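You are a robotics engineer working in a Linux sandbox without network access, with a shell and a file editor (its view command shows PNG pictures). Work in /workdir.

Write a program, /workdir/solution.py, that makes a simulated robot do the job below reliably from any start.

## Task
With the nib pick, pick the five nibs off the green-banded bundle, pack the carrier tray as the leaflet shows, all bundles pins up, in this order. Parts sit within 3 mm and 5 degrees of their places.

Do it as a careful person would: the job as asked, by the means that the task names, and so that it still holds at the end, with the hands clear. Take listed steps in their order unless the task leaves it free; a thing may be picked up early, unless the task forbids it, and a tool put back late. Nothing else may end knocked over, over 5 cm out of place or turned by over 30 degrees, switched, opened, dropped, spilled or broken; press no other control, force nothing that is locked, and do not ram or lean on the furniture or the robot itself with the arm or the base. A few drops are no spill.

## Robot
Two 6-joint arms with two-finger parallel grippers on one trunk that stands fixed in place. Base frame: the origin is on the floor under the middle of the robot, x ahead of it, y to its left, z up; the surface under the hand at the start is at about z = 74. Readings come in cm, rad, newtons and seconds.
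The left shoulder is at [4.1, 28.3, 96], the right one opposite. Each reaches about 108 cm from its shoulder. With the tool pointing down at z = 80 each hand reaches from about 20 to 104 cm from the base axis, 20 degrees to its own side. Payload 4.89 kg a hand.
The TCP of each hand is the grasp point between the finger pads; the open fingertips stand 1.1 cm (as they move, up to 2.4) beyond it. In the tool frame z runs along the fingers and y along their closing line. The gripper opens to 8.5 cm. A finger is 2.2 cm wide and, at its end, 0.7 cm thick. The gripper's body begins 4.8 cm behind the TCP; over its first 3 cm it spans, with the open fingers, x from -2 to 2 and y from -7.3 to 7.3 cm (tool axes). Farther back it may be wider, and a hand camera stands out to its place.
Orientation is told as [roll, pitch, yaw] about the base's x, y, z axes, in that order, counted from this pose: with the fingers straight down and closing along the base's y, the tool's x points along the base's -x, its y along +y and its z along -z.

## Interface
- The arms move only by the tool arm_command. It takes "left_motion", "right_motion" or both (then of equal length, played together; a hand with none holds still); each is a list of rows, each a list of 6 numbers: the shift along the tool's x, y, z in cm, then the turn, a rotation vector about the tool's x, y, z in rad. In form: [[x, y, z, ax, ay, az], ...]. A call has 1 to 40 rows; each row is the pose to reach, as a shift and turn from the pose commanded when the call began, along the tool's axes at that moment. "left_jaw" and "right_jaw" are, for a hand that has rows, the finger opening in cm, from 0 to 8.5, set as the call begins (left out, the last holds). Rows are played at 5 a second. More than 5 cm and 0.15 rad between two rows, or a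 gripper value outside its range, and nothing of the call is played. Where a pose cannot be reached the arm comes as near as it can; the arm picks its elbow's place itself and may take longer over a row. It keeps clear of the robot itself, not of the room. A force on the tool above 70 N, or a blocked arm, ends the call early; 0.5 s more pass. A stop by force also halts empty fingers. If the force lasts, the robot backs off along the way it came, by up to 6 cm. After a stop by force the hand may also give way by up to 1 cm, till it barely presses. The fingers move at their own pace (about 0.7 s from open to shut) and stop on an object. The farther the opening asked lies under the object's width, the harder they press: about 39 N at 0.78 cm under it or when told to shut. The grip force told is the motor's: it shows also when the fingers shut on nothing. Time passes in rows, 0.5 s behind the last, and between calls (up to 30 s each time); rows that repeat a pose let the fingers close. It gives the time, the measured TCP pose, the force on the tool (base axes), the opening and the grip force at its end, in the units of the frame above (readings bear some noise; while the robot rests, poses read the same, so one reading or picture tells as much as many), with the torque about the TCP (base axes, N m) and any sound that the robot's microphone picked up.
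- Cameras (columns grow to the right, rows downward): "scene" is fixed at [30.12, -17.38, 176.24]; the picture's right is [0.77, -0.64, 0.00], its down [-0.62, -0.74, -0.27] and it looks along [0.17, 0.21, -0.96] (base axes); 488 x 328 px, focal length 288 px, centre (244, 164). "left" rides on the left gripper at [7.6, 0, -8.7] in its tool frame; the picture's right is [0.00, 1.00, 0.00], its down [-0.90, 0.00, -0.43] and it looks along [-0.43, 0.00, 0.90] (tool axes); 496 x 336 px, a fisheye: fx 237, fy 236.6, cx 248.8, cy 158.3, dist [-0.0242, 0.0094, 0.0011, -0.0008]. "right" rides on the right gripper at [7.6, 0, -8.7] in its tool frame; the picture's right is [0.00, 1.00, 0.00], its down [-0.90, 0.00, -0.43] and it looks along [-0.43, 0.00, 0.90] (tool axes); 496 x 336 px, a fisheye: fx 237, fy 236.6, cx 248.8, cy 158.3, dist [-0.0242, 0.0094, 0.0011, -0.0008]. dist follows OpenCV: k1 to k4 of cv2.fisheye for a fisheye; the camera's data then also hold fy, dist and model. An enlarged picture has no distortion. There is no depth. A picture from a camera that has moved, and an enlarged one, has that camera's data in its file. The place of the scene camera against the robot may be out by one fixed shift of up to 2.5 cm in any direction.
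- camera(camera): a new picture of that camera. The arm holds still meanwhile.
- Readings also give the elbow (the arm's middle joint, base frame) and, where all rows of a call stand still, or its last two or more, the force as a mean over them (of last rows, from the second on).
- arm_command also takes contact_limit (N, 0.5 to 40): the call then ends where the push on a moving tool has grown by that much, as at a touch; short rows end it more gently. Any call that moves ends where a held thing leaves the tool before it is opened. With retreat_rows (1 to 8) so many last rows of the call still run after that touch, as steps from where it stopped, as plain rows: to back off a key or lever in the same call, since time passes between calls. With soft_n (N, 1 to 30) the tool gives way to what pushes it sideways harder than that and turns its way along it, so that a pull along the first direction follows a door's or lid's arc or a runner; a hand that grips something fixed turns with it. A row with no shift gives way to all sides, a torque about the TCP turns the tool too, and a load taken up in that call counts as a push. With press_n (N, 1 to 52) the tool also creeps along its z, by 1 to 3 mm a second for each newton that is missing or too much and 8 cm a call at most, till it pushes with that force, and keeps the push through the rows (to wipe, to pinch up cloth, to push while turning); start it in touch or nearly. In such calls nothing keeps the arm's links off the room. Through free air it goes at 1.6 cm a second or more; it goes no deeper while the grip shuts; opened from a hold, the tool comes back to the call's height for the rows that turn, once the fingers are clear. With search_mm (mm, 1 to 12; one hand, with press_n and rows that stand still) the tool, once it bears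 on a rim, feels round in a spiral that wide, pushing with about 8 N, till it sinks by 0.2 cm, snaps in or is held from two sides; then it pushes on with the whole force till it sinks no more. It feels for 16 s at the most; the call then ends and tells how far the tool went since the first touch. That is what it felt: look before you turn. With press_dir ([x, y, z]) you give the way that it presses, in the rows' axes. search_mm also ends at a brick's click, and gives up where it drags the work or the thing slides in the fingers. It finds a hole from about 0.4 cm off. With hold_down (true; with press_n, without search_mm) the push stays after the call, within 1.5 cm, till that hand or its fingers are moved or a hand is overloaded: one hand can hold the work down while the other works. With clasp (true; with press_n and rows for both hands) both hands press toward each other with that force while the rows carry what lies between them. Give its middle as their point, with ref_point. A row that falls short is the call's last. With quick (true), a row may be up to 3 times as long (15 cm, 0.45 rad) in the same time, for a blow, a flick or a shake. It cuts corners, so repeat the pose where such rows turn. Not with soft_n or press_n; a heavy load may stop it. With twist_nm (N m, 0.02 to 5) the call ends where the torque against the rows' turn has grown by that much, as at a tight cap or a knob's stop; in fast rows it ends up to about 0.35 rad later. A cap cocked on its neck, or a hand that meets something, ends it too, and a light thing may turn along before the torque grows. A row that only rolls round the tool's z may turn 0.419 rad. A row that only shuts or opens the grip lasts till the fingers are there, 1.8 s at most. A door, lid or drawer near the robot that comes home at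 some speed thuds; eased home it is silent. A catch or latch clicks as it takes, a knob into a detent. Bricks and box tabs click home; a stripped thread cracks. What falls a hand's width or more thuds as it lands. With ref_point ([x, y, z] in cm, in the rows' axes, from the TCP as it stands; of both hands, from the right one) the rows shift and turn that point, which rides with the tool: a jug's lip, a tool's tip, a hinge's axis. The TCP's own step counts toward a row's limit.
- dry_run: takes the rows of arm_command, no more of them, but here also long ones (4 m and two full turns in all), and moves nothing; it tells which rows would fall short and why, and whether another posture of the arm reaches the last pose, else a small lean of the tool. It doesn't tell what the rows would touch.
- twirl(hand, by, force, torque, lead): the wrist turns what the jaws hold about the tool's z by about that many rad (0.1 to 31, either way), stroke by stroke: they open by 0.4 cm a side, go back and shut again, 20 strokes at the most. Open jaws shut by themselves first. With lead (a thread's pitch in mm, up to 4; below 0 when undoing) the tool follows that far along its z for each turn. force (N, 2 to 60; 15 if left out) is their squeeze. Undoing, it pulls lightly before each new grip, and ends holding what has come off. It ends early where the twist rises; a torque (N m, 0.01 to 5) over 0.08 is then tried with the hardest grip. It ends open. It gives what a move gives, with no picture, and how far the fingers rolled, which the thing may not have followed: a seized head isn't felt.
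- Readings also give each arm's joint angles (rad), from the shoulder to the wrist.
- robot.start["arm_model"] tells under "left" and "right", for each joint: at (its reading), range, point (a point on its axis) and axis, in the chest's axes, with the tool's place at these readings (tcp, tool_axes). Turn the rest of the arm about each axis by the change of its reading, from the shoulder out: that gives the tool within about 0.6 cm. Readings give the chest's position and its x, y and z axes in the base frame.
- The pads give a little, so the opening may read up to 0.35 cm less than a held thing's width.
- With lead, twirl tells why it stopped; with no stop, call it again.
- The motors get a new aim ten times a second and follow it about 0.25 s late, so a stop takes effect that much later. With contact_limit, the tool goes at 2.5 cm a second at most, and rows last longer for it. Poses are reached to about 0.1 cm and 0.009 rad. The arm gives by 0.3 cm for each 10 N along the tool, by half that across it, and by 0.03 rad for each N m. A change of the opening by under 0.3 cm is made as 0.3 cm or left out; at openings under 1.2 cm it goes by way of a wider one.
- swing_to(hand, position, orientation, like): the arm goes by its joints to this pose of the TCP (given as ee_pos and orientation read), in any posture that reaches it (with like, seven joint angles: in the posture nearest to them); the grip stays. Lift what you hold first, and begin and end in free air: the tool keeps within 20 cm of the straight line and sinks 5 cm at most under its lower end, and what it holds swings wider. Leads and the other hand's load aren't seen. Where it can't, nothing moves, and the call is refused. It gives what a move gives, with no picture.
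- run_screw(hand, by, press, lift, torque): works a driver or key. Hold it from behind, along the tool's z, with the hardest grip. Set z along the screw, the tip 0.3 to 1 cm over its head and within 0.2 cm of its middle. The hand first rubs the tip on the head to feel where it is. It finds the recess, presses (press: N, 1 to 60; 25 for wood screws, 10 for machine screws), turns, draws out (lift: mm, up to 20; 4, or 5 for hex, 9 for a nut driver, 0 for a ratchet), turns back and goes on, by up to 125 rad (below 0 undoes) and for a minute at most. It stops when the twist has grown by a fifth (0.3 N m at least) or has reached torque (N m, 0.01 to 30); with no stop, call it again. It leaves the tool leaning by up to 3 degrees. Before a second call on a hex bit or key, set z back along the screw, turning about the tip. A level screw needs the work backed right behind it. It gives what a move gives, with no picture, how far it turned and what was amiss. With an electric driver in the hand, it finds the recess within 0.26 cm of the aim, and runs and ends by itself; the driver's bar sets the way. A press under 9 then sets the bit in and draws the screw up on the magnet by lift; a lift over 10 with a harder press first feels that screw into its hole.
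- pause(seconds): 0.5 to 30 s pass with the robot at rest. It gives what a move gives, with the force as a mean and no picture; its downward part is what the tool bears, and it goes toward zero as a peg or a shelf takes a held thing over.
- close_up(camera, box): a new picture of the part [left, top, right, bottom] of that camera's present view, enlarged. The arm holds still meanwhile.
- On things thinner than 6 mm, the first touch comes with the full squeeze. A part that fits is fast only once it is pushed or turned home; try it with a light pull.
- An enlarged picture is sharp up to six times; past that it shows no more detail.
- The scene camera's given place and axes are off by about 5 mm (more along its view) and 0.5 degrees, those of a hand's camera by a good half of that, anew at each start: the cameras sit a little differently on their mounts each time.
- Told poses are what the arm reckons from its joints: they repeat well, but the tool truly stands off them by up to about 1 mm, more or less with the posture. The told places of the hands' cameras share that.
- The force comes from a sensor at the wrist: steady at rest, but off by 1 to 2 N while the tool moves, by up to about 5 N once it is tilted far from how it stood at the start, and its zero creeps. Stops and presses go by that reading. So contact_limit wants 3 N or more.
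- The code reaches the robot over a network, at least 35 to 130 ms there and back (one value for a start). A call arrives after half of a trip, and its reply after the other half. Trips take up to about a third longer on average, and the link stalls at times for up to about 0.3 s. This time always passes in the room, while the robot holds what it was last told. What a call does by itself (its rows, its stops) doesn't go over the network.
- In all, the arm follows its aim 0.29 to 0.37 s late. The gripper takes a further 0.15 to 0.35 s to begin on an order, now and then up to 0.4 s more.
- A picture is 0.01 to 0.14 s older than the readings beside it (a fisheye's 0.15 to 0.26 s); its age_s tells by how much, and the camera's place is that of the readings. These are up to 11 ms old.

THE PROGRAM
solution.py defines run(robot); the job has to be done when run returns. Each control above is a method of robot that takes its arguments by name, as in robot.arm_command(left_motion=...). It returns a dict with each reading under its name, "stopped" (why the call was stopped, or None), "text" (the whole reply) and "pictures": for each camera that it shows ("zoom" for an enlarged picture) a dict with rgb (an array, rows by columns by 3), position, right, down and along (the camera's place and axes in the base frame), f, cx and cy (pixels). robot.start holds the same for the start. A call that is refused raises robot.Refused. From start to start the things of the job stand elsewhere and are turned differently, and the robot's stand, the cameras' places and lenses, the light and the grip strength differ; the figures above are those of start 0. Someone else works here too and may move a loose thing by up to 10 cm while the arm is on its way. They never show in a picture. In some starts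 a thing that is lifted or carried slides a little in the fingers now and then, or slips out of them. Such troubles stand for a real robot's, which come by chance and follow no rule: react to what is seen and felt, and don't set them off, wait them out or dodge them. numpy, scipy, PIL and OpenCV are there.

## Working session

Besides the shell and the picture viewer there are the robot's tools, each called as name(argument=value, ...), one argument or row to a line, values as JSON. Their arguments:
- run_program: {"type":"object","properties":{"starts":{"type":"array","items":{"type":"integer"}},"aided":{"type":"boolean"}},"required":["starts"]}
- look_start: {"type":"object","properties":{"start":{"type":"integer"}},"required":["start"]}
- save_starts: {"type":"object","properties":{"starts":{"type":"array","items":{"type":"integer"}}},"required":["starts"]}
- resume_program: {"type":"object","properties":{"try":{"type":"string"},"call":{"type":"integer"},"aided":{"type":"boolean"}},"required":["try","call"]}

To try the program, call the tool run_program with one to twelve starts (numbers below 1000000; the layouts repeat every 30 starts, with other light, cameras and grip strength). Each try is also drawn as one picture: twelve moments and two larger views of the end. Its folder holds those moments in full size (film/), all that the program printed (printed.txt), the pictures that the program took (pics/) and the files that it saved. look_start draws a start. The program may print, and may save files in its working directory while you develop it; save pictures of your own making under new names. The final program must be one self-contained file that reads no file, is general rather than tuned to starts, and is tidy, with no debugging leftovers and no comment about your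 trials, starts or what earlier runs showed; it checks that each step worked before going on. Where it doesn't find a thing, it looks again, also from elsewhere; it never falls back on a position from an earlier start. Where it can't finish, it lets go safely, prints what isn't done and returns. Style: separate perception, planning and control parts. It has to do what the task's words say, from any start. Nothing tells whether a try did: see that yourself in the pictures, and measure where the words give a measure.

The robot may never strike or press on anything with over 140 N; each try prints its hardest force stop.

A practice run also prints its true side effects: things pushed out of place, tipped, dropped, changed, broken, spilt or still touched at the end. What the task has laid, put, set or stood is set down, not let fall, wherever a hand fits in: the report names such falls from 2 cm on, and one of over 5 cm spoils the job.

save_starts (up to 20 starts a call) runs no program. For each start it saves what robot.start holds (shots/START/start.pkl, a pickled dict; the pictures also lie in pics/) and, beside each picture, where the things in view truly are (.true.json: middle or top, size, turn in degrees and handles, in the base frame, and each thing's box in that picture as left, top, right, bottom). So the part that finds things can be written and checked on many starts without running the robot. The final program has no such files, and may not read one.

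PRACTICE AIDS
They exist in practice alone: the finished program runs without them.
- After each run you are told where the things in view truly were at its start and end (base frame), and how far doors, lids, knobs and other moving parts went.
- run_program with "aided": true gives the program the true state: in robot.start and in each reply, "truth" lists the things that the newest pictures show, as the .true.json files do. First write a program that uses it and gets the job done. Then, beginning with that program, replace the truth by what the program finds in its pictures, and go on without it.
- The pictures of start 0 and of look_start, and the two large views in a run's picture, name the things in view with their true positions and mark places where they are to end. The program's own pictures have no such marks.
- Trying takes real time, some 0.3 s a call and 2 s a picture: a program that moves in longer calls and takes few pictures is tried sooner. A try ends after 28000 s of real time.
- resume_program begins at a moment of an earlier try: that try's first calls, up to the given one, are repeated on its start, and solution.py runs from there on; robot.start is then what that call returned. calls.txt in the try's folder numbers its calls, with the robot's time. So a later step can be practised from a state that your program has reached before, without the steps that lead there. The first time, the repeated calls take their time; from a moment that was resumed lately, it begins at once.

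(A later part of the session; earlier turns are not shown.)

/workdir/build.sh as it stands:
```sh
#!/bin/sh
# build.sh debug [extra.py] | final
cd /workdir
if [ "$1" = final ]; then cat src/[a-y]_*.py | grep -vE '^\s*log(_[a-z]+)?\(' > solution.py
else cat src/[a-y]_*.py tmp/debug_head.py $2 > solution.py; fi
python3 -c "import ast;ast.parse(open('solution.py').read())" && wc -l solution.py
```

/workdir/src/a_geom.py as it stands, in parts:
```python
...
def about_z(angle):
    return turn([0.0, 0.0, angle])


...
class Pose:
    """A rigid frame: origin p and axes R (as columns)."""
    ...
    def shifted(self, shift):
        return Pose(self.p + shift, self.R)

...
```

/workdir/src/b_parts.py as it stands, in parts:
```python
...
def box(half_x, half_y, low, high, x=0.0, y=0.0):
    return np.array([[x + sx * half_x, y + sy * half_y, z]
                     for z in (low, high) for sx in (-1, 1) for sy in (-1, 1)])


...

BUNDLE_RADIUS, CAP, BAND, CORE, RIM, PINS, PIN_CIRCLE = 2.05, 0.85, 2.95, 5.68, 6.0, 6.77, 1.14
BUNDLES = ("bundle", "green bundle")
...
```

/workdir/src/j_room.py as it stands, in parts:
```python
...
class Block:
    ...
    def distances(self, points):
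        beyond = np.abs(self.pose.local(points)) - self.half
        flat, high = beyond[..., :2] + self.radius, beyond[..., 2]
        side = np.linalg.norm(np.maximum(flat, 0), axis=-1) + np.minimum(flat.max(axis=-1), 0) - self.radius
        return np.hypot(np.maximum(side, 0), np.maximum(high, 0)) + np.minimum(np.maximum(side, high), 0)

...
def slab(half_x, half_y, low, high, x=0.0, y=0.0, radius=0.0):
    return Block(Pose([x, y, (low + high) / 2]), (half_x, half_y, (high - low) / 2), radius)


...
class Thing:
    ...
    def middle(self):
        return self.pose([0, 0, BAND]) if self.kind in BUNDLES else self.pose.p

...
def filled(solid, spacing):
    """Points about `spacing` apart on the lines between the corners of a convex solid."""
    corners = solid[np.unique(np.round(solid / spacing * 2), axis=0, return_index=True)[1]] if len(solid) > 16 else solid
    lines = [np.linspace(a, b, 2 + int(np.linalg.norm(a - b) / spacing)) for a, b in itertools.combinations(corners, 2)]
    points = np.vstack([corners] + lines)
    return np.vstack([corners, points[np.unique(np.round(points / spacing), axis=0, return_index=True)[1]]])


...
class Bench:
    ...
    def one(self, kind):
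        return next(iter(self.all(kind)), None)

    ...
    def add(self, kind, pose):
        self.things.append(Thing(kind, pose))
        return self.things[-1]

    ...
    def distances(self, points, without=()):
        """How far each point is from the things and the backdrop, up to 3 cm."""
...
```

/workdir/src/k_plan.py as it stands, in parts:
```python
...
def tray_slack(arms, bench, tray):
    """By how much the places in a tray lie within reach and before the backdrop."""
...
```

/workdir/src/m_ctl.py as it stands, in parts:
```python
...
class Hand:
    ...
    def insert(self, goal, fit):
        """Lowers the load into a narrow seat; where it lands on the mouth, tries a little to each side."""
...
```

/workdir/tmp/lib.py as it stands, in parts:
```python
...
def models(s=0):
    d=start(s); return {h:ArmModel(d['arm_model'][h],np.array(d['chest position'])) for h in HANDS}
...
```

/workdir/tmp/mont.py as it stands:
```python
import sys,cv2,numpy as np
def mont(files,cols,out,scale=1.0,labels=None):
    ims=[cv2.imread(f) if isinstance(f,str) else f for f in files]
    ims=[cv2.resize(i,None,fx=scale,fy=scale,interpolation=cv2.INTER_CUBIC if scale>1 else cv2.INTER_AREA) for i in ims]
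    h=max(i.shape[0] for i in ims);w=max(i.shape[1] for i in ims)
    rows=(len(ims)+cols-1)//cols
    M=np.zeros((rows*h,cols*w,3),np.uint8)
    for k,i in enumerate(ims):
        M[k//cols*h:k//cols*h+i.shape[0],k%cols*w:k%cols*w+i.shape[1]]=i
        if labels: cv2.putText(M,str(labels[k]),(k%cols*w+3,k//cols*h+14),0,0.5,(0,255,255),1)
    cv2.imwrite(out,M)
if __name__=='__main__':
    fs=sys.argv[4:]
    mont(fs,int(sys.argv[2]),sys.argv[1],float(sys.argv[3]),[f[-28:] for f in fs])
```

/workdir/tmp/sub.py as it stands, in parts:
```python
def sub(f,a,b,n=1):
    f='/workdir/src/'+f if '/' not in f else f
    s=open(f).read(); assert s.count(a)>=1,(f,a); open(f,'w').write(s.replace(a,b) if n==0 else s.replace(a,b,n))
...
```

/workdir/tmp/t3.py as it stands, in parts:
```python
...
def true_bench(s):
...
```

```bash
cd /workdir && cat src/n_scout.py; cat tmp/debug_head.py
```

```text
# ----------------------------------------------------------- control: looking

class Scout:
    """Looks for things with the hands' cameras and keeps the bench up to date."""

    CENTRE, HALF = np.array([75.0, 0.0]), np.array([45.0, 65.0])
    COUNTS = {"tray": 1, "bundle": 8, "green bundle": 1, "pick": 1, "divider": 4, "hood": 1}
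    SPOT_SIZES = {"bundle": (3.0, 2.1), "green bundle": (3.0, 2.1), "pick": (5.5, 1.4), "divider": (8.5, 7.0)}
    CALIBRATION = [{}, {"roll": 1.5}, {"roll": -1.5}, {"lean": 0.5}, {"lean": -0.5}]

    def __init__(self, hands, bench):
        self.hands, self.bench = hands, bench
        self.panoramas, self.spots, self.overviews = [], [], 0

    def survey(self):
        self.overview()
        for hand in self.hands.values():
            self.find("tray")
            if not hand.correction.any():
                self.calibrate(hand)
        for kind in ("hood", "pick", "bundle", "green bundle", "divider"):
            self.find(kind)
        self.bench.add_fixtures()

    def overview(self):
        """Wide pictures from high up: they show the bins, the backdrop, and pale spots worth a closer look."""
        bench, shift = self.bench, (0, 5, -5)[self.overviews % 3]
        self.panoramas, self.overviews = [], self.overviews + 1
        for hand in self.hands.values():
            for x in (56, 78):
                hand.travel(Pose([x + shift, 22 * SIDE[hand.name] + shift, 114], tool_axes(0)), jaw=8.5)
                self.panoramas.append(hand.panorama())
        bins, self.rough_tray = bins_and_tray(self.panoramas, self.CENTRE, self.HALF)
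        if not bench.all("bin"):
            if len(bins) < 2:
                raise Trouble("the two bins are not in sight")
            for pose in bins:
                bench.add("bin", pose)
            bench.front = min(pose.p[0] for pose in bins) - BIN_HALF[0] - 1
        top, pale = pale_shares(self.panoramas, self.CENTRE, self.HALF, bench.front)
        bench.backdrop = backdrop_foot(top, (pale > 0) & (top.points[..., 0] > bench.front + 32))
        self.spots = pale_spots(top, (pale >= 0.5) & ~bench.in_container(top.points) & (bench.before_backdrop(top.points) > 0.5))

    def calibrate(self, hand):
        """Finds how the hand's camera sits, from views of the tray."""
        tray = self.bench.one("tray")
        yaw, views = bearing(tray.pose.p - hand.arm.points[0]), []
        stations = [(np.zeros(3), options) for options in self.CALIBRATION]
        for shift, options in stations + [(heading(yaw + np.pi / 2) * side * 9, {}) for side in (-1, 1)]:
            tool = vantage(hand.arm, self.bench, tray.pose.p + shift, 29, yaw, 0.0, **options)
            if tool:
                hand.travel(tool, jaw=8.5)
                views.append(hand.zoom(tray.pose.p, 28))
        correction, pose, errors = calibrate(views, tray.pose, hand.correction)
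        log("calibrated", hand.name, correction, pose.p, errors)
        if np.sum(errors < 0.06) < max(4, len(views) - 1):
            raise tray.missing("the views of the tray do not agree")
        hand.correction = correction
        self.bench.update(tray, pose)

    def hand_for(self, point):
        """The hand that reaches a point best; one that is already out is preferred, and one with a load is not sent away."""
        merit = lambda hand: hand.arm.slack(point) + 6 * (hand.pose.p[0] > 43) + 1000 * bool(hand.load)
        return max(self.hands.values(), key=merit)

    def look(self, point, width=30, lean=0.0, hand=None):
        """A picture of a place from above, or None where no hand gets there."""
        hand = hand or self.hand_for(point)
        tool = vantage(hand.arm, self.bench, point, 0.93 * width, lean=lean)
        if tool is None:
            return None
        hand.travel(tool, jaw=8.5)
        view = hand.zoom(point, width)
        if hand.load and hand.load.kind != "hood":
            view.blocked |= view.silhouette(hand.load.solids(), 4)
        return view

    def likely_places(self, kind):
        bench = self.bench
        if kind == "tray":
            return [self.rough_tray.p] if self.rough_tray else []
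        if kind == "hood":
            seen = [pose.p for view in self.panoramas for pose in knobs(view, self.CENTRE, self.HALF)
                    if bench.before_backdrop(pose.p) > 3 and not bench.in_container(pose.p)]
            return sorted(seen, key=lambda point: -sum(apart(point, other) < 4 for other in seen) + abs(point[1]) / 100)[:4]
        unlike = lambda spot: np.abs(np.sort(spot[1])[::-1] - self.SPOT_SIZES[kind]).sum() + abs(spot[0].p[1]) / 30
        containers = [thing.pose.p for thing in bench.all("bin")] if kind == "bundle" else []
        return containers + [pose.p for pose, _ in sorted(self.spots, key=unlike)[:3]]

    def places(self, kind, last_seen):
        """Where to look, and with what sideways lean: likely places first, then the whole bench."""
        if last_seen:
            shifts = [np.zeros(3)] + [heading(k * np.pi / 2) * 8 for k in range(4)]
            yield from ((point + shift, 0.0) for shift in shifts for point in last_seen)
            if any(hand.load for hand in self.hands.values()):
                return
            yield from ((point, lean) for lean in (0.3, -0.3) for point in last_seen)
            self.overview()
        likely = self.likely_places(kind)
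        if kind == "divider" and likely:
            yield from ((likely[0] + [dx, 0, 0], 0.0) for dx in (0, 8, -8))
        yield from ((point, lean) for lean in (0.0, 0.3, -0.3) for point in likely)
        for y, x in itertools.product((0, 18, -18, 36, -36), (10, 26, 42)):
            yield np.array([self.bench.front + x, self.bench.middle_line() + y, TABLE]), 0.0

    def find(self, kind):
        """Looks till every thing of a kind is accounted for."""
        bench, count = self.bench, self.COUNTS[kind]
        complete = lambda: sum(not thing.lost for thing in bench.all(kind)) >= count
        if complete():
            return
        for point, lean in self.places(kind, [thing.middle for thing in bench.all(kind) if thing.lost]):
            point = np.array([max(point[0], bench.front + 5), point[1], TABLE + 2])
            view = self.look(point, 24 if kind in ("pick", "green bundle") else 30, lean)
            if view is None:
                continue
            for thing in bench.all("bin"):
                if apart(thing.pose.p, point) < 1:
                    thing.pose = refit("bin", view, thing.pose, bench.floor) or thing.pose
            for pose in detect(kind, view, point, 12, bench.floor):
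                bench.register(kind, pose, count)
            log("looked for", kind, point, lean, np.array([thing.middle for thing in bench.all(kind) if not thing.lost]).round(1).tolist())
            if complete():
                return
        raise Trouble(f"a {kind} cannot be found")

    def find_lost(self):
        for kind in self.COUNTS:
            if any(thing.lost for thing in self.bench.all(kind)):
                self.find(kind)

    def screens(self, view, thing):
        """The pixels in which loads and packed things may hide a thing."""
        loads = [hand.load for hand in self.hands.values() if hand.load]
        others = [other for other in self.bench.things if other is not thing and other.kind != "hood"
                  and (other in loads or other.seat and other.kind in BUNDLES)]
        return view.silhouette([solid for other in others for solid in other.solids()], 3)

    def confirm(self, view, thing):
        """Updates a resting thing from a close view."""
        pose = view and refit(thing.kind, view, thing.pose, self.bench.floor, self.screens(view, thing))
        if pose is None:
            raise thing.missing(f"the {thing.kind} is not where it was")
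        log_change(thing, pose)
        self.bench.update(thing, pose)

    def check(self, hand, thing):
        """Takes a picture of a resting thing from where the hand is, and updates it."""
        self.confirm(hand.zoom(thing.middle + UP * 3 * (thing.kind == "tray"), 11 if thing.kind in BUNDLES else 26), thing)

    def check_load(self, hand):
        """Takes a picture of the thing in the fingers, and updates how it sits there."""
        thing = hand.load
        view = hand.zoom(thing.middle, 9 if thing.kind in BUNDLES else 14 if thing.kind == "pick" else 24)
        held = refit_held(thing.kind, view, hand.held)
        if held is None:
            raise Trouble(f"the {thing.kind} does not show where it should be in the {hand.name} hand")
        log_change(thing, view.tool @ held)
        hand.held, thing.pose = held, view.tool @ held


# debugging aids
import pickle, traceback, time, os
np.set_printoptions(precision=3, suppress=True, linewidth=170)
STATE = dict(t=0, calls=0, views=0, truth=[])
NAMES = {"bundle": "picked tube bundle", "green bundle": "green-banded bundle", "divider": "slotted divider", "pick": "nib pick", "hood": "dust hood", "tray": "carrier tray"}
def log(*a): print(f"[{STATE['t']:.0f}s c{STATE['calls']} v{STATE['views']}]", *a)
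def log_trace():
    tb = traceback.extract_tb(__import__("sys").exc_info()[2]); log("  at", " > ".join(f"{f.name}:{f.lineno}" for f in tb))
def log_reply(hand, reply, stopped, miss):
    STATE['t'] = reply['t']; STATE['calls'] += 1
    extra = [l for l in reply['text'].split('\n') if l and not l.startswith(('left_', 'right_', 'chest', 't:'))]
    if stopped or (extra and any(k in ' '.join(extra).lower() for k in ('sound', 'thud', 'click'))):
        log("   reply", hand.name, stopped and stopped.replace("the force on the tool changed by as much as was asked; the commanded pose now lies on the row's line, as far along as the tool got", "CONTACT"), miss[:3], hand.force, hand.gap, ' | '.join(extra)[:260] if stopped == 'fell short' or not stopped else [e for e in extra if 'ound' in e])
def log_view(hand, v):
    STATE['calls'] += 1; STATE['views'] += 1
    d = dict(v.__dict__); d['rgb'] = cv2.imencode('.png', v.rgb.astype(np.uint8))[1]
    for k in ('told', 'eye', 'tool'): d[k] = (d[k].p, d[k].R)
    d['blocked'] = np.packbits(v.blocked); d['gap'] = hand.gap
    d['truth'] = STATE['truth'] = hand.robot.last.get('truth') or []
    d['things'] = [(t.kind, t.pose.p, t.pose.R, t.lost, t.seat is not None, t is hand.load) for t in hand.bench.things]
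    d['held'] = (hand.held.p, hand.held.R) if hand.load else None
    pickle.dump(d, open(f"v{STATE['views']:03d}.pkl", 'wb'))
def log_change(thing, pose):
    tw = thing.pose.twist_to(pose); mid = pose([0, 0, 3.39]) if thing.kind in BUNDLES else pose.p
    T = [t for t in STATE['truth'] if t['name'] == NAMES[thing.kind]]; s = ''
    if T:
        t = min(T, key=lambda t: np.linalg.norm(np.array(t['centre']) - mid))
        s = f"vs truth {(mid - t['centre']).round(2)} yaw {np.degrees(pose.yaw):.1f}/{t['yaw']} tilt {np.degrees(np.arccos(min(1, abs(pose.R[2, 2])))):.1f}/{t.get('tilt')}"
    log("  seen", thing.kind, mid.round(2), "change", (pose.p - thing.pose.p).round(2), np.degrees(tw[3:]).round(1), s)
class Spy:
    def __init__(self, robot): self._r, self.last = robot, {}
    def __getattr__(self, n):
        a = getattr(self._r, n)
        if n in ('close_up', 'camera'):
            def f(**k):
                self.last = a(**k); return self.last
            return f
        return a
_run = run
def run(robot):
    t0 = time.time(); _run(Spy(robot)); log("real", round(time.time() - t0), "cpu", round(time.process_time()))
```

```bash
cd /workdir && cat src/p_job.py
```

```text
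# --------------------------------------------------- control: taking and putting

class Handler:
    """Takes things, carries them, and puts them down or into the tray."""

    def __init__(self, hands, bench, scout):
        self.hands, self.bench, self.scout = hands, bench, scout
        self.arms = {name: hand.arm for name, hand in hands.items()}

    def grasps_for(self, thing):
        if thing.kind in BUNDLES:
            return functools.partial(top_grasps, self.bench.one("tray")) if upright(thing.pose) else leaning_grasps
        return edge_grasps if is_flat(thing) else {"divider": divider_grasps, "hood": knob_grasps, "pick": pick_grasps}[thing.kind]

    def can_take(self, hand, thing):
        return bool(workable_grasps(hand.arm, self.bench, thing, self.grasps_for(thing)))

    def taker(self, thing):
        hand = self.scout.hand_for(thing.middle)
        return hand if self.can_take(hand, thing) else hand.partner

    def approach(self, hand, thing, grasps):
        """Brings the open fingers before a thing and looks closely at it; gives the grasp."""
        for _ in range(3):
            options = workable_grasps(hand.arm, self.bench, thing, grasps)
            if not options:
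                raise thing.missing(f"the {hand.name} hand has no way to grasp the {thing.kind}")
            planned, opening = options[0]
            log("take", thing.kind, thing.middle, planned.p, planned.R[:, 2], opening)
            hand.travel(hand.arm.within(backed(planned, STAND_OFF)), jaw=opening)
            self.scout.check(hand, thing)
            tool = nearest_grasp(grasps(thing.pose), planned)
            if tool and pose_distance(tool, planned) < 0.8:
                hand.move(hand.arm.within(backed(tool, STAND_OFF - 0.5)), rest=0)
                return tool
        raise thing.missing(f"the {thing.kind} does not stay put")

    def take(self, hand, thing, grasps=None):
        """Grips a thing and lifts it."""
        tool, flat = self.approach(hand, thing, grasps or self.grasps_for(thing)), is_flat(thing)
        if hand.lower(tool, 4) > 0.5 if flat else hand.creep(tool, 7):
            hand.move(hand.arm.within(backed(tool, STAND_OFF)), step=2.0, touching=True)
            raise thing.missing(f"the fingers met something on their way to the {thing.kind}")
        if flat:
            hand.move(hand.pose.shifted(UP * 0.14), touching=True)
        hand.grip(thing)
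        if flat:
            hand.shift(way_out(self.bench, thing) + UP * 0.1, step=0.2, rest=0, touching=True)
        hand.move(hand.aim.shifted(UP * (0.4 if thing.kind == "tray" else 2.5)), step=0.8, rest=0, touching=True)

    def fetch(self, thing, place):
        """Takes a thing with a hand that also reaches a place, passing it on by way of the table if need be."""
        hand = self.taker(thing)
        if hand.arm.slack(place) < min(0, hand.partner.arm.slack(place)) - 1:
            if not self.can_take(hand.partner, thing):
                self.take(hand, thing)
                self.put_down(hand, near=[self.bench.front + 12, self.bench.middle_line(), TABLE])
            hand = hand.partner
        self.take(hand, thing)
        return hand

    def set_down(self, hand, pose):
        """Sets the load down at a pose on the bench."""
        thing, tool = hand.load, pose @ hand.held.inverse()
        hand.travel(hand.arm.within(tool.shifted(UP * 3)))
        height = hand.lower(tool, 15 if thing.kind == "divider" and not is_flat(thing) else 4)
        log("set down", thing.kind, pose.p, round(height, 2))
        if height > 1.5:
            hand.shift(UP * 3, touching=True)
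            self.bench.add("obstacle", Pose([*pose.p[:2], TABLE]))
            raise Trouble(f"something is in the way of setting the {thing.kind} down")
        if hand.width == DIVIDER_HEIGHT:
            hand.move(hand.pose.shifted(UP * 0.1), touching=True)
        hand.let_go()
        thing.pose = Pose([*thing.pose.p[:2], pose.p[2]], pose.R)

    def put_down(self, hand, near=None, keep_off=()):
        """Frees a hand: the pick goes on its rest, anything else where there is room."""
        thing = hand.load
        if thing.kind == "tray":
            hand.lower(hand.aim.shifted(UP * (TABLE - thing.pose.p[2])), 4)
            hand.let_go()
            return self.bench.update(thing, Pose([*thing.pose.p[:2], TABLE], about_z(thing.pose.yaw)))
        if thing.kind == "pick":
            pose = self.bench.one("rest").pose.shifted(UP * PICK_REST)
        else:
            pose = standing_place(hand.arm, self.bench, thing, hand.held, np.array(near or thing.middle), keep_off)
        if pose is None:
            raise Trouble(f"there is no room to put the {thing.kind} down")
        self.set_down(hand, pose)

    def stand_up(self, thing, slots_up=True):
        """Stands a lying bundle on its caps, or a flat divider on an edge."""
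        hand = self.taker(thing)
        self.take(hand, thing)
        if thing.kind == "divider":
            if not 5.0 < abs(hand.held.p[0]) < 7.2:
                self.put_down(hand)
                self.take(hand, thing)
            hand = self.pass_divider(hand, slots_up)
        self.put_down(hand)

    def pass_divider(self, giver, slots_up):
        """Hands a divider that is held by its edges to the other hand, which takes it by its faces."""
        thing, taker = giver.load, giver.partner
        giving, taking = hand_over(self.arms, self.bench, giver.name, giver.held, slots_up)
        giver.travel(giving)
        taker.travel(backed(taking, 9), jaw=5.0)
        try:
            if taker.creep(taking, 7):
                raise Trouble("the fingers met something on their way to the divider")
            taker.grip(thing)
        except Trouble:
            taker.move(backed(taking, 9), step=2.0, touching=True)
            raise
        giver.let_go()
        giver.park()
        return taker

    def hover(self, hand, seat):
        """Brings the load over its seat, by what the hand's camera shows of both; gives the seat as it will be taken."""
        thing, tray = hand.load, self.bench.one("tray")
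        option = easiest_seat(hand.arm, self.bench, thing.kind, seat, hand.held)
        if option is None:
            raise Trouble(f"the {hand.name} hand cannot reach the place of the {thing.kind}")
        over = lambda: hand.arm.within(tray.pose @ option.shifted(UP * FITS[thing.kind].hover) @ hand.held.inverse())
        hand.travel(over())
        for _ in range(3):
            self.scout.check_load(hand)
            self.scout.check(hand, tray)
            change = apart(hand.aim.p, over().p)
            hand.move(over(), step=1.0)
            if change < 0.5:
                break
        return option

    def seat(self, hand, seat):
        """Lowers the load into its seat in the tray, lets go, and looks how it sits."""
        thing, tray, fit = hand.load, self.bench.one("tray"), FITS[hand.load.kind]
        option = self.hover(hand, seat)
        tool = tray.pose @ option @ hand.held.inverse()
        height = hand.insert(tool, fit)
        log("lowered", thing.kind, round(height, 2))
        if height > fit.sunk:
            hand.move(hand.arm.within(tool.shifted(UP * max(fit.hover, height + 2))), step=1.0, touching=True)
            raise Trouble(f"the {thing.kind} does not go into its place")
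        hand.let_go(NARROW if thing.kind in BUNDLES else WIDE)
        thing.seat, thing.pose = option, tray.pose @ option
        if abs(height) > 0.25 and thing.kind not in BUNDLES:
            self.press_home(hand, thing, tool.R)
        hand.move(hand.arm.within(hand.aim.shifted(UP * 3)), jaw=8.5)
        self.scout.check(hand, tray)
        self.scout.check(hand, thing)
        log("misfit", thing.kind, round(self.misfit(thing), 2))

    def press_home(self, hand, thing, axes):
        """Presses on a divider or the hood with shut fingers, and feels whether it is down."""
        top = thing.pose.p + UP * (KNOB_TOP if thing.kind == "hood" else DIVIDER_HEIGHT / 2)
        tool = Pose(top - axes @ [1.1 * np.sign(-axes[2, 0]) * (abs(axes[2, 0]) > 0.05), 0, fingertip(0.0)], axes)
        hand.move(hand.arm.within(tool.shifted(UP * 3)), jaw=0.0, rest=5)
        height = hand.lower(tool, 15)
        log("pressed", round(height, 2))
        hand.shift(UP * 5, step=2.0, touching=True)
        if height > 0.3:
            raise thing.missing(f"the {thing.kind} does not go all the way down")

    def misfit(self, thing):
        return apart(thing.pose.p, self.bench.one("tray").pose(thing.seat.p))

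    def tray_goals(self, without):
        """Where the tray may be slid to, if its places are not all in reach."""
        if tray_slack(self.arms, self.bench, self.bench.one("tray").pose) < 0:
            yield from tray_moves(self.arms, self.bench, without)

    def bring_tray(self):
        bench, tray = self.bench, self.bench.one("tray")
        for goal, hand in itertools.product(itertools.islice(self.tray_goals([]), 8), self.hands.values()):
            grasps = functools.partial(sliding_grasps, hand.arm, bench, goal)
            if workable_grasps(hand.arm, bench, tray, grasps):
                log("tray goal", goal.p, np.degrees(wrap(goal.yaw - tray.pose.yaw)))
                self.take(hand, tray, grasps)
                hand.move(goal.shifted(UP * 0.4) @ hand.held.inverse(), step=1.0, contact_limit=12, touching=True)
                self.put_down(hand)
                return self.scout.confirm(self.scout.look(tray.pose.p, hand=hand), tray)


# ---------------------------------------------------------- control: the nibs

class NibPicker:
    """Works at the cap end of the green bundle, which the other hand holds still."""

    TRIES = 6
    OFFSETS = (0, 0, 0.08, -0.08, 0.15, -0.15)

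    def __init__(self, hand, scout):
        self.hand, self.scout = hand, scout

    def clear(self, cap):
        """Scrapes at the nibs till the pictures show none."""
        tries = np.zeros(len(NIBS), int)
        while True:
            cap, present = self.inspect(cap)
            if not len(present):
                return
            index = present[tries[present].argmin()]
            if tries[index] == self.TRIES:
                raise Trouble("a nib does not come off")
            self.scout.check_load(self.hand)
            self.scrape(cap(NIBS[index]), cap.R[:, 2], tries[index])
            tries[index] += 1

    def inspect(self, cap):
        """The cap's pose, and the numbers of the nibs that are still on it."""
        views = []
        for side in (-1, 1):
            self.hand.move(needle_at(cap.p + CAP_NORMAL * 2 + [3 * side, 0, -1.5], self.hand.held), step=2.0)
            views.append(self.hand.zoom(cap.p, 6.5))
        cap = find_cap(views, cap, 1.0)
        if cap is None:
            raise Trouble("the cap of the green bundle does not show")
        reliefs = np.array([np.mean([nib_relief(view, nib) for view in views]) for nib in cap(NIBS)])
        log("cap", cap.p, "reliefs", reliefs)
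        return cap, np.flatnonzero(reliefs > 2.5)

    def scrape(self, nib, normal, attempt):
        """Feels for the floor of the recess beside a nib, then draws the needle through the nib."""
        hand, across = self.hand, unit(np.cross(UP, normal))
        way = across * (-1) ** attempt
        nib = nib + np.cross(normal, across) * self.OFFSETS[attempt]
        at = lambda aside, out: needle_at(nib + way * aside + normal * out, hand.held)
        hand.follow([at(-0.33, 1.2), at(-0.33, 0.5)], step=1.0, rest=4)
        resting = hand.partner.force
        for out in np.arange(0.15, -0.6, -0.05):
            hand.play([at(-0.33, out)] * 3, touching=True)
            if (resting - hand.partner.force) @ normal > 1.0:
                break
        log("floor at", round(out, 2), hand.partner.force - resting)
        hand.move(at(0.35, out), step=0.08, touching=True)
        log("swept", hand.partner.force - resting)
        hand.move(at(0.3, 1.2), step=0.5, rest=0, touching=True)


# ----------------------------------------------------------- control: the job

class Job:
    """The steps of the task, each checked, and tried again where it failed."""

    ATTEMPTS = 6
    TOLERANCE = 0.24

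    def __init__(self, robot):
        self.bench = Bench()
        self.hands = {name: Hand(robot, name, self.bench) for name in HANDS}
        for name, hand in self.hands.items():
            hand.partner = self.hands[OTHER[name]]
        self.scout = Scout(self.hands, self.bench)
        self.handler = Handler(self.hands, self.bench, self.scout)
        self.troubles = (Trouble, robot.Refused, ValueError)
        self.nibs_off = False

    def steps(self):
        return [("look over the bench", self.scout.survey), ("pick the nibs off the green bundle", self.pick_nibs),
                ("put the pick back", self.stow_pick), ("fit the dividers", self.pack_dividers),
                ("put the green bundle in the middle", self.pack_green), ("pack the eight other bundles", self.pack_bundles),
                ("fit the hood", self.fit_hood)]

    def run(self):
        steps = self.steps()
        while steps and self.persist(*steps[0]):
            steps.pop(0)
        self.withdraw()
        print("Not done: " + "; ".join(name for name, _ in steps) if steps else "The job is done.")

    def persist(self, name, step):
        """Tries a step till it works; each new try begins with empty hands and everything found again."""
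        log("STEP", name)
        failures, packed = 0, self.packed()
        while failures < self.ATTEMPTS:
            try:
                self.restore_order()
                step()
                return True
            except self.troubles as trouble:
                print(f"Could not yet {name}: {trouble}.")
                log_trace()
                failures = 1 if self.packed() > packed else failures + 1
                packed = max(packed, self.packed())
        return False

    def packed(self):
        return sum(bool(thing.seat) for thing in self.bench.things)

    def restore_order(self):
        lost = [thing for thing in self.bench.things if thing.lost]
        for hand in reversed(self.hands.values()):
            if hand.load:
                with contextlib.suppress(Trouble):
                    self.scout.find_lost()
            if hand.load:
                self.handler.put_down(hand)
        self.scout.find_lost()
        for thing in lost:
            thing.seat = seat_under(self.bench.one("tray").pose, thing)

    def withdraw(self):
        """Frees both hands, in the last resort by lowering the load where it is, and takes them away."""
        def lower_here(hand):
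            hand.lower(hand.aim.shifted(UP * (TABLE - hand.aim.p[2])), 5)
            hand.let_go()

        for hand in sorted(reversed(self.hands.values()), key=lambda hand: not hand.load):
            for action in (self.handler.put_down, self.handler.put_down, lower_here, Hand.park):
                with contextlib.suppress(*self.troubles):
                    if hand.load or action is Hand.park:
                        action(hand)

    def pick_nibs(self):
        left, right, handler = self.hands["left"], self.hands["right"], self.handler
        green, pick = self.bench.one("green bundle"), self.bench.one("pick")
        if self.nibs_off:
            return
        handler.take(left, green, leaning_grasps)
        showing = showing_pose(self.bench, left.held) @ left.held.inverse()
        left.travel(showing.shifted([0, 14, 0]))
        handler.take(right, pick)
        cap = showing @ left.held @ Pose(R=HALF_TURN)
        right.travel(needle_at(cap([0, 0, 6]), right.held))
        try:
            left.move(showing, step=2.0)
            NibPicker(right, self.scout).clear(cap)
            self.nibs_off = True
        finally:
            right.shift(CAP_NORMAL * 4, touching=True)
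            left.shift([0, 14, 0], touching=True)
        self.scout.check_load(right)
        handler.put_down(right)
        self.scout.check(right, pick)
        goal, tray = next(handler.tray_goals([green]), None), self.bench.one("tray").pose
        handler.put_down(left, keep_off=[tray.blend(goal, share).p for share in (0.5, 1.0)] if goal else ())

    def stow_pick(self):
        pick, hand = self.bench.one("pick"), self.hands["right"]
        if np.linalg.norm(pick.pose.p - self.bench.one("rest").pose(UP * PICK_REST)) > 2.0:
            self.handler.take(hand, pick)
            self.handler.put_down(hand)
            self.scout.check(hand, pick)

    def free_places(self, kind, places):
        taken = [thing.seat.p for thing in self.bench.all(kind) if thing.seat]
        return [place for place in places if all(apart(place.p, other) > 1 for other in taken)]

    def pack_dividers(self):
        bench, handler, tray = self.bench, self.handler, self.bench.one("tray")
        while seats := self.free_places("divider", DIVIDER_SEATS):
            handler.bring_tray()
            place, loose = tray.pose(seats[0].p), bench.loose("divider")
            fitting = [thing for thing in loose if not is_flat(thing) and upright(thing.pose) == upright(seats[0])]
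            if fitting:
                thing = min(fitting, key=lambda thing: (apart(thing.middle, place) > 2, thing.middle[0]))
                handler.seat(handler.fetch(thing, place), seats[0])
            elif any(map(is_flat, loose)):
                handler.stand_up(next(filter(is_flat, loose)), upright(seats[0]))
            else:
                raise Trouble("no divider stands the right way up")

    def pack_bundle(self, thing, cell):
        handler = self.handler
        if not upright(thing.pose):
            handler.stand_up(thing)
        handler.seat(handler.fetch(thing, self.bench.one("tray").pose(cell.p)), cell)
        self.centre(thing)

    def centre(self, thing):
        """Sets a packed bundle into its cell anew while it stands off the middle."""
        for _ in range(2):
            if self.handler.misfit(thing) > self.TOLERANCE:
                cell = Pose(thing.seat.p)
                self.handler.seat(self.handler.fetch(thing, thing.middle), cell)

    def pack_green(self):
        for green in self.bench.loose("green bundle"):
            self.handler.bring_tray()
            self.pack_bundle(green, Pose(MIDDLE_CELL))

    def pack_bundles(self):
        bench, handler, tray = self.bench, self.handler, self.bench.one("tray")
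        self.pack_green()
        while loose := bench.loose("bundle"):
            handler.bring_tray()
            loose.sort(key=lambda thing: (thing.middle[1] < bench.middle_line(), not upright(thing.pose)))
            thing = next((thing for thing in loose if handler.can_take(self.scout.hand_for(thing.middle), thing)), loose[0])
            hand = self.scout.hand_for(thing.middle)
            advantage = lambda cell: hand.arm.slack(tray.pose(cell.p)) - hand.partner.arm.slack(tray.pose(cell.p))
            self.pack_bundle(thing, max(self.free_places("bundle", map(Pose, CELLS)), key=advantage))

    def inspect_tray(self):
        """Makes sure that all nine bundles stand in their cells."""
        self.pack_bundles()
        tray, packed = self.bench.one("tray"), self.bench.all(*BUNDLES)
        hand = self.scout.hand_for(tray.pose.p)
        self.scout.confirm(self.scout.look(tray.pose.p + UP * 3, 24, hand=hand), tray)
        view = hand.zoom(tray.pose.p + UP * CORE, 20)
        for thing in packed:
            self.scout.confirm(view, thing)
        for thing in packed:
            self.centre(thing)

    def fit_hood(self):
        for hood in self.bench.loose("hood"):
            self.inspect_tray()
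            self.handler.seat(self.handler.fetch(hood, self.bench.one("tray").pose.p), HOOD_SEAT)


def run(robot):
    Job(robot).run()
```

```bash
cd /workdir && cat tmp/t3.py; cat tmp/lib.py; cat > tmp/lint.py <<'E'
import ast,sys,builtins,symtable,collections,re
src=open('solution.py').read()
tree=ast.parse(src)
top=symtable.symtable(src,'s','exec')
defined={s.get_name() for s in top.get_symbols() if s.is_assigned() or s.is_imported() or s.is_namespace()}|set(dir(builtins))
def walk(t):
    for s in t.get_symbols():
        if s.is_global() and s.is_referenced() and s.get_name() not in defined: print('undefined',s.get_name(),'in',t.get_name(),t.get_lineno())
        if t.get_type()=='function' and s.is_local() and s.is_assigned() and not s.is_referenced() and not s.is_parameter() and s.get_name()!='_':
            def used(c,n): return any((n in [x.get_name() for x in k.get_symbols() if x.is_free()]) or used(k,n) for k in c.get_children())
            if not used(t,s.get_name()): print('unused local',s.get_name(),'in',t.get_name(),t.get_lineno())
    for c in t.get_children(): walk(c)
walk(top)
words=collections.Counter(re.findall(r'[A-Za-z_]\w*',src))
for n in ast.walk(tree):
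    if isinstance(n,(ast.FunctionDef,ast.ClassDef)) and words[n.name]<2 and not n.name.startswith('__'): print('unused def',n.name)
for s in top.get_symbols():
    if (s.is_assigned() or s.is_imported()) and words[s.get_name()]<2: print('unused global',s.get_name())
attrs={n.attr for n in ast.walk(tree) if isinstance(n,ast.Attribute) and isinstance(n.ctx,ast.Store)}|{n.name for n in ast.walk(tree) if isinstance(n,ast.FunctionDef)}
for n in ast.walk(tree):
    if isinstance(n,ast.Attribute) and isinstance(n.value,ast.Name) and n.value.id in ('self','hand','bench','handler','scout','thing','arm','view') and n.attr not in attrs and words[n.attr]<2: print('attr?',n.attr,n.lineno)
E
python3 tmp/lint.py
```

```text
# offline planning check on the true layouts
import sys,time,json; sys.path.insert(0,'tmp')
from lib import *
def true_bench(s):
    seen={}
    for f in glob.glob(f'shots/{s}/pics/*.true.json'):
        J=json.load(open(f))
        for t in (J if isinstance(J,list) else J['things']): seen[(t['name'],tuple(t['centre']))]=t
    b=Bench(); T=list(seen.values()); pk=np.array([t for t in T if t['name']=='nib pick'][0]['centre'])
    for t in T:
        c=np.array(t['centre']); a=np.radians(t['yaw']); n=t['name']
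        if 'bundle' in n:
            h=heading(a); b.add('green bundle' if 'green' in n else 'bundle', Pose(c-UP*3.39,about_z(a)) if t['tilt']==0 else Pose(c-h*3.39,np.column_stack([UP,np.cross(h,UP),h])))
        elif 'divider' in n: b.add('divider',Pose(c,about_z(a)@turn([np.radians(t['tilt']),0,0])))
        elif 'pick' in n: b.add('pick',Pose(c,about_z(np.pi/2))); b.add('rest',Pose([*c[:2],74],about_z(np.pi/2)))
        else: b.add('tray' if 'tray' in n else 'hood',Pose([*c[:2],74],about_z(a)))
    for sg in (1,-1):
        C=np.array([t.middle for t in b.all('bundle') if (t.middle[1]-pk[1])*sg>0]); m=C.mean(0); d=C[C[:,1]>m[1]].mean(0)-m
        b.add('bin',Pose([*m[:2],74],about_z(bearing(d)-np.pi/2)))
    b.add('rack',Pose([pk[0]+24,pk[1]+30.2,74]),[slab(6.5,7.3,0,1.6)])
    ys=np.arange(-70,70,.3); b.backdrop=(ys,np.where((ys>pk[1]-15)&(ys<pk[1]+27),pk[0]+38,500.)); b.front=pk[0]-6
    return b,pk
if __name__=='__main__':
  A=models(0); print(A['left'].stretch)
  for s in range(30):
    t0=time.time(); b,pk=true_bench(s); tray=b.one('tray'); g=b.one('green bundle'); o=[]
    o.append(len(workable_grasps(A['left'],b,g,leaning_grasps))); o.append(len(workable_grasps(A['right'],b,b.one('pick'),pick_grasps)))
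    sl=tray_slack(A,b,tray.pose); mv=''
    if sl<0:
        goal=next(tray_moves(A,b,[g]),None); mv=None if goal is None else ((goal.p-tray.pose.p)[:2].tolist(),round(np.degrees(wrap(goal.yaw-tray.pose.yaw))),[len(workable_grasps(A[h],b,tray,wall_grasps)) for h in HANDS])
    dv=[]
    for d in b.all('divider'):
        G=[] if lying(d.pose) else workable_grasps(A['left'],b,d,divider_grasps); dv.append(round(float(np.degrees(np.arccos(min(1,-G[0][0].R[2,2]))))) if G else None)
    bn=[len(workable_grasps(A['left' if t.middle[1]>pk[1] else 'right'],b,t,top_grasps if upright(t.pose) else leaning_grasps)) for t in b.all('bundle')]
    G=workable_grasps(A['right'],b,b.one('hood'),knob_grasps)
    print(s,o,round(sl,1),mv,dv,bn,round(float(np.degrees(np.arccos(min(1,-G[0][0].R[2,2]))))) if G else None,round(time.time()-t0,1))
import glob,pickle,sys
sys.path.insert(0,'/workdir/tmp')
for _f in sorted(glob.glob('/workdir/src/[a-y]_*.py')): exec(compile(open(_f).read(),_f,'exec'))
np.set_printoptions(precision=3,suppress=True,linewidth=170)
def start(s): return pickle.load(open(f'/workdir/shots/{s}/start.pkl','rb'))
def models(s=0):
    d=start(s); return {h:ArmModel(d['arm_model'][h],np.array(d['chest position'])) for h in HANDS}
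import builtins
DEBUG=True
def log(*a): print(*a)
def load(name):
    d=pickle.load(open(name if name.endswith('.pkl') else name+'.pkl','rb')); v=View.__new__(View); v.__dict__.update(d)
    v.rgb=(cv2.imdecode(d['rgb'],1) if d['rgb'].ndim<3 else d['rgb']).astype(np.float32); v.told=Pose(*d['told']); v.eye=Pose(*d['eye']); v.focal=float(np.ravel(v.focal)[0])
    v.blocked=np.unpackbits(d['blocked']).reshape(v.rgb.shape[:2])>0 if 'blocked' in d else np.zeros(v.rgb.shape[:2],bool)
    if 'tool' in d: v.tool=Pose(*d['tool'])
    return v
def rectify(v,o,ex,ey,rx,ry,s,grid=1.0,gain=1.0):
    """plane picture with grid; x right, y down"""
    xs=np.arange(rx[0],rx[1],1/s); ys=np.arange(ry[0],ry[1],1/s)
    X,Y=np.meshgrid(xs,ys); P=np.asarray(o,float)+X[...,None]*np.asarray(ex,float)+Y[...,None]*np.asarray(ey,float)
    uv=v.project(P); im=v.sample(uv); im[~v.shows(uv,border=0)]//=3
    im=np.ascontiguousarray((255*np.clip(im/255,0,1)**(1/gain))[...,::-1]).astype(np.uint8)
    if grid:
        ov=im.copy()
        for g in np.arange(np.ceil(rx[0]/grid)*grid,rx[1],grid):
            c=int(round((g-rx[0])*s)); ov[:,c:c+1]=(0,255,0); cv2.putText(im,f'{g:g}',(c+1,10),0,.35,(0,255,255),1)
        for g in np.arange(np.ceil(ry[0]/grid)*grid,ry[1],grid):
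            c=int(round((g-ry[0])*s)); ov[c:c+1]=(0,255,0); cv2.putText(im,f'{g:g}',(1,c-1),0,.35,(0,255,255),1)
        m=(ov!=im).any(2)&(ov==(0,255,0)).all(2); im[m]=(im[m]*.65+ov[m]*.35).astype(np.uint8)
    return im
from mont import mont
CAL0={'left':np.array([.1386,-.1768,-.2161,.0057,-.0104,-.0022]),'right':np.array([.0398,-.0779,-.5435,-.0007,-.0057,-.0026])}
def oldv(n,h): return View(pickle.load(open(n+'.pkl','rb')),CAL0[h])
def draw(v,pts=(),edges=(),s=1):
    im=cv2.resize(np.ascontiguousarray(v.rgb[...,::-1]).astype(np.uint8),None,fx=s,fy=s,interpolation=cv2.INTER_CUBIC)
    for k,P in enumerate(pts):
        for u in v.project(np.atleast_2d(P)): cv2.circle(im,tuple(int(round(a)) for a in np.clip((u+.5)*s-.5,-9,9999)),1,[(0,0,255),(0,255,0),(255,0,255),(0,255,255),(255,255,0)][k%5],-1)
    for e in edges:
        for u in e.pixels: cv2.circle(im,tuple(int(round(a)) for a in (u+.5)*s-.5),1,(0,255,255),-1)
    return im
S12=[2,4,5,6,15,19,20,29]
def truth(d):
    T={}
    for t in pickle.load(open(d+'truth.pkl','rb')): T.setdefault(t['name'],[]).append(t)
    return T
def bgr(rgb): return np.ascontiguousarray(np.clip(rgb,0,255)[...,::-1]).astype(np.uint8)
def loadc(s,n):
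    v=load(f'runs/012_start{s}/'+n); v.eye=v.told.nudged(pickle.load(open('tmp/cal12.pkl','rb'))[s,n.split('_')[0]]); return v
def bench_of(v):
    b=Bench()
    for kind,p,R,lost,seat,held in v.things:
        if kind=='rack': continue
        t=b.add(kind,Pose(p,R))
        if seat: t.seat=b.one('tray').pose.inverse()@t.pose
    b.front=min(t.pose.p[0] for t in b.all('bin'))-BIN_HALF[0]-1
    return b
unused local depth in gripper_solids 232
unused local side in gripper_solids 232
unused local index in outline 392
unused local tangents in profiles 417
unused local lines in profiles 417
unused local widest in fit_blue 609
unused local pose in misses 626
unused local facing in skin 709
unused local along in crest_sides 868
unused local foot in crest_ends 875
unused local level in standing_dividers 906
unused local tint in picks 962
unused local step in genexpr 1016
undefined self in top 1273
undefined thing in top 1273
unused local facing in equivalent_seats 1435
unused local first in sweep 1569
unused local last in sweep 1569
unused local loads in screens 1895
unused local nib in inspect 2136
unused local tray in pick_nibs 2241
unused local taken in free_places 2272
unused global BUNDLE_RADIUS
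unused global CAP
unused global PIN_CIRCLE
unused global os
```

```bash
cd /workdir && python3 - <<'E'
import sys; sys.path.insert(0,'tmp'); from sub import *
sub('tmp/t3.py',"b.add('rack',Pose([pk[0]+24,pk[1]+30.2,74]),[slab(6.5,7.3,0,1.6)])","b.add('rack',Pose([pk[0]+24,pk[1]+30.2,74]))")
sub('tmp/t3.py',"top_grasps if upright","functools.partial(top_grasps,tray) if upright")
sub('src/b_parts.py',"BUNDLE_RADIUS, CAP, BAND, CORE, RIM, PINS, PIN_CIRCLE = 2.05, 0.85, 2.95, 5.68, 6.0, 6.77, 1.14","BAND, CORE, RIM, PINS = 2.95, 5.68, 6.0, 6.77")
E
cat tmp/sub.py; timeout 550 python3 tmp/t3.py
```

```text
def sub(f,a,b,n=1):
    f='/workdir/src/'+f if '/' not in f else f
    s=open(f).read(); assert s.count(a)>=1,(f,a); open(f,'w').write(s.replace(a,b) if n==0 else s.replace(a,b,n))
def between(f,a,b,new):
    f='/workdir/src/'+f if '/' not in f else f
    s=open(f).read(); i=s.index(a); j=s.index(b,i+1) if b else len(s); open(f,'w').write(s[:i]+new+s[j:])
89.5
0 [24, 2] 5.0  [0, 0, 0, 0] [9, 24, 23, 48, 24, 30, 28, 24] 0 4.9
1 [48, 2] 0.5  [0, 0, 0, 0] [9, 24, 24, 48, 24, 30, 28, 24] 0 4.4
2 [48, 2] -7.2 ([-9.0, 1.5], -15, [56, 74]) [0, 0, 0, 12] [8, 24, 24, 48, 24, 28, 28, 24] 11 5.6
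3 [48, 2] -1.5 ([-3.0, 0.0], 0, [90, 122]) [0, 0, 0, 0] [13, 24, 26, 36, 24, 34, 30, 24] 0 6.5
4 [48, 2] 6.4  [0, 0, 0, 0] [8, 24, 22, 48, 24, 30, 30, 24] 0 4.6
5 [48, 2] -10.2 ([-9.0, -4.5], -15, [80, 38]) [0, 0, 0, 0] [13, 24, 24, 48, 24, 30, 28, 24] 0 5.9
6 [24, 2] -1.2 ([-3.0, 0.0], 0, [98, 82]) [0, 15, 0, 5] [8, 24, 22, 40, 24, 30, 28, 24] 11 5.3
7 [48, 2] 0.2  [0, 0, 0, 0] [9, 24, 26, 48, 24, 28, 30, 24] 0 4.7
8 [24, 2] -9.1 ([-9.0, 4.5], 0, [50, 68]) [0, 0, 0, 0] [11, 24, 26, 48, 24, 30, 30, 24] 0 6.6
9 [48, 2] 0.2  [0, 0, 0, 0] [13, 24, 23, 48, 24, 28, 28, 24] 0 4.8
10 [20, 2] -9.9 ([-9.0, -6.0], 0, [78, 62]) [0, 0, 0, 0] [9, 24, 26, 48, 24, 30, 34, 24] 11 5.3
11 [48, 2] 5.3  [0, 0, 0, 0] [9, 24, 26, 48, 24, 30, 28, 24] 0 4.4
12 [24, 2] -0.5 ([-1.5, 0.0], 0, [126, 100]) [0, 0, 5, 0] [8, 24, 26, 36, 24, 28, 30, 24] 0 5.6
13 [48, 2] -6.9 ([-9.0, 0.0], 0, [68, 54]) [0, 0, 0, 2] [9, 24, 26, 48, 24, 30, 30, 24] 11 9.0
14 [48, 2] -7.0 ([-7.5, -3.0], 0, [112, 58]) [0, 0, 0, 0] [9, 24, 26, 42, 24, 30, 28, 24] 0 11.0
15 [48, 2] -2.8 ([0.0, 1.5], 0, [88, 132]) [None, 0, 0, 0] [8, 24, 23, 48, 24, 30, 30, 24] 0 10.7
16 [48, 2] -4.2 ([-4.5, -3.0], 0, [76, 80]) [0, 0, 0, 0] [13, 24, 28, 48, 24, 30, 34, 24] 0 10.4
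17 [48, 2] -8.9 ([-9.0, 7.5], 15, [48, 80]) [0, 0, 0, 12] [9, 24, 24, 48, 24, 34, 34, 24] 11 9.4
18 [48, 2] -2.3 ([-3.0, 1.5], 0, [82, 98]) [0, 0, 0, 0] [11, 24, 26, 36, 24, 28, 28, 24] 0 8.5
19 [42, 2] -15.5 None [0, 14, 0, 2] [9, 24, 26, 48, 24, 30, 34, 24] 11 8.9
20 [48, 2] -6.1 ([-6.0, 4.5], 0, [72, 138]) [0, 0, 0, 0] [9, 24, 22, 48, 24, 28, 30, 24] 0 9.7
21 [48, 2] 1.7  [0, 0, 0, 0] [8, 24, 24, 48, 24, 28, 28, 24] 0 7.3
22 [48, 2] 3.0  [0, 0, 0, 0] [9, 24, 24, 48, 24, 27, 34, 24] 0 7.0
23 [48, 2] 7.9  [0, 0, 0, 0] [13, 24, 24, 36, 24, 30, 30, 24] 0 8.4
24 [48, 2] 3.2  [0, 0, 0, 0] [9, 24, 26, 48, 24, 34, 28, 24] 0 8.6
25 [48, 2] 2.6  [0, 0, 0, 0] [9, 24, 24, 36, 24, 28, 30, 24] 0 8.5
26 [48, 2] -10.5 ([-10.5, -4.5], 28, [66, 44]) [0, 0, 0, 2] [13, 24, 28, 48, 24, 28, 34, 24] 11 8.7
27 [32, 2] -0.8 ([-1.5, 1.5], 0, [98, 120]) [0, 0, 0, 0] [8, 24, 26, 26, 24, 30, 34, 24] 0 10.5
28 [48, 2] -4.0 ([-4.5, -3.0], 0, [86, 78]) [0, 0, 0, 0] [9, 24, 26, 48, 24, 28, 30, 24] 0 10.4
29 [48, 2] 10.1  [0, 0, 0, 0] [9, 24, 26, 48, 24, 20, 34, 24] 0 8.7
```

```bash
cd /workdir && ./build.sh debug && cat > tmp/t14.py <<'E'
from t3 import *
A=models(0); b,pk=true_bench(19)
print(pk)
for t in b.things: print(t.kind,t.middle.round(1),round(np.degrees(t.pose.yaw)))
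tray=b.one('tray'); g=b.one('green bundle')
rim = np.vstack([filled(box(8.4, 0, z, z, y=8.4), 1.0) @ about_z(k * np.pi / 2).T for k in range(4) for z in (0.2, 2.0, 3.2)])
room = lambda pose: b.distances(pose(rim), [tray,g]).min()
print(room(tray.pose))
for dx in np.arange(-30,1,3):
    print(dx,' '.join(f"{tray_slack(A,b,tray.pose.shifted([dx,dy,0])):4.0f}/{room(tray.pose.shifted([dx,dy,0])):4.1f}" for dy in np.arange(-15,16,3)))
E
cd tmp && cd .. && PYTHONPATH=tmp python3 tmp/t14.py
```

```text
2382 solution.pyTraceback (most recent call last):
  File "/workdir/tmp/t14.py", line 1, in <module>
    from t3 import *
  File "/workdir/tmp/t3.py", line 3, in <module>
    from lib import *
  File "/workdir/tmp/lib.py", line 3, in <module>
    for _f in sorted(glob.glob('/workdir/src/[a-y]_*.py')): exec(compile(open(_f).read(),_f,'exec'))
                                                            ~~~~^^^^^^^^^^^^^^^^^^^^^^^^^^^^^^^^^^^^
  File "/workdir/src/a_geom.py", line 8, in <module>
    import cv2
ModuleNotFoundError: No module named 'cv2'
```

View /workdir/shots/19/pics/000_scene.png

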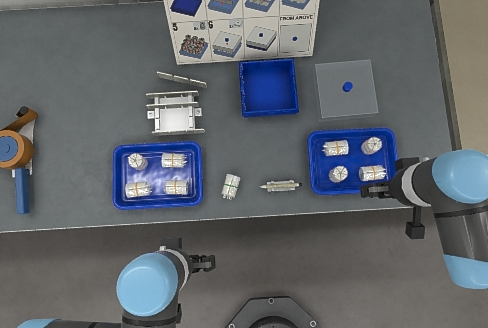

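```bash
cd /workdir && python3 tmp/t14.py
```

```text
[68.  -1.2 75.7]
pick [68.  -1.2 75.7] 90
rest [68.  -1.2 74. ] 90
green bundle [68.8 13.  76. ] 0
tray [97.4  0.3 74. ] 1
divider [85.6 27.7 75.9] -90
divider [101.8  26.1  75.9] -107
divider [93.7 29.  76.3] -90
divider [97.1 29.  76.3] -90
bundle [69.4 39.9 76.3] 0
bundle [77.1 39.5 77.3] -50
bundle [69.2 28.7 76.3] 0
bundle [77.1 29.4 76.3] 0
bundle [ 70.1 -17.9  77.3] 69
bundle [ 77.9 -18.3  76.3] 0
bundle [ 70.  -27.9  76.3] 0
bundle [ 77.9 -28.3  77.3] -171
hood [ 95.3 -22.6  74. ] -88
bin [73.2 34.4 74. ] 0
bin [ 74.  -23.1  74. ] 0
rack [92. 29. 74.] 0
0.13407978871213524
-30    2/-0.2    4/-0.2    6/-1.3    8/-0.2   10/-0.2   11/ 0.4    9/-0.3    7/-0.3    6/-0.3    4/-0.3    2/-0.2
-27   -0/-1.1    2/-1.3    4/-1.7    5/-0.3    7/-0.2    9/ 0.5    7/-0.3    5/-0.3    3/-0.3    1/-0.3   -1/-0.2
-24   -2/-0.3   -1/-1.3    1/-1.7    3/-0.3    4/-0.2    6/ 0.5    4/-0.3    2/-0.3    1/-0.3   -1/-0.3   -3/-0.2
-21   -5/-0.3   -3/-1.2   -1/-1.8    0/-0.3    2/-0.3    3/-0.3    1/-0.3   -0/-0.3   -2/-0.3   -3/-0.3   -5/-0.2
-18   -7/-1.1   -5/-1.2   -4/-1.7   -2/-0.2   -1/-0.2    1/ 1.6   -1/ 1.6   -3/ 1.7   -4/ 1.7   -6/-0.1   -8/-0.2
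-15  -10/-2.0   -8/-2.0   -6/-2.0   -5/-0.2   -3/-0.2   -2/ 1.8   -4/ 3.0   -5/ 3.0   -7/ 2.3   -8/-0.0  -10/-0.2
-12  -12/-2.0  -10/-2.0   -9/-2.0   -7/-0.2   -6/-0.2   -5/ 1.8   -6/ 3.0   -8/ 3.0   -9/ 2.5  -11/ 0.1  -13/-0.2
-9  -15/-2.0  -13/-2.0  -11/-2.0  -10/-0.2   -9/-0.2   -7/ 1.8   -9/ 3.0  -10/ 3.0  -12/ 2.4  -13/ 0.0  -15/-0.2
-6  -17/-2.0  -16/-2.0  -14/-2.0  -13/-0.2  -11/-0.2  -10/ 1.8  -12/ 3.0  -13/ 3.0  -14/ 0.9  -16/-0.1  -18/-0.2
-3  -20/-2.0  -18/-2.0  -17/-2.0  -15/ 0.0  -14/ 2.5  -13/ 2.9  -14/ 2.9  -16/ 2.9  -17/ 1.0  -19/ 0.1  -20/-0.2
0  -22/-2.0  -21/-2.0  -19/-2.0  -18/-0.0  -17/ 0.1  -15/ 0.1  -17/ 0.1  -18/ 0.1  -20/ 0.1  -21/ 0.1  -23/-0.2
```

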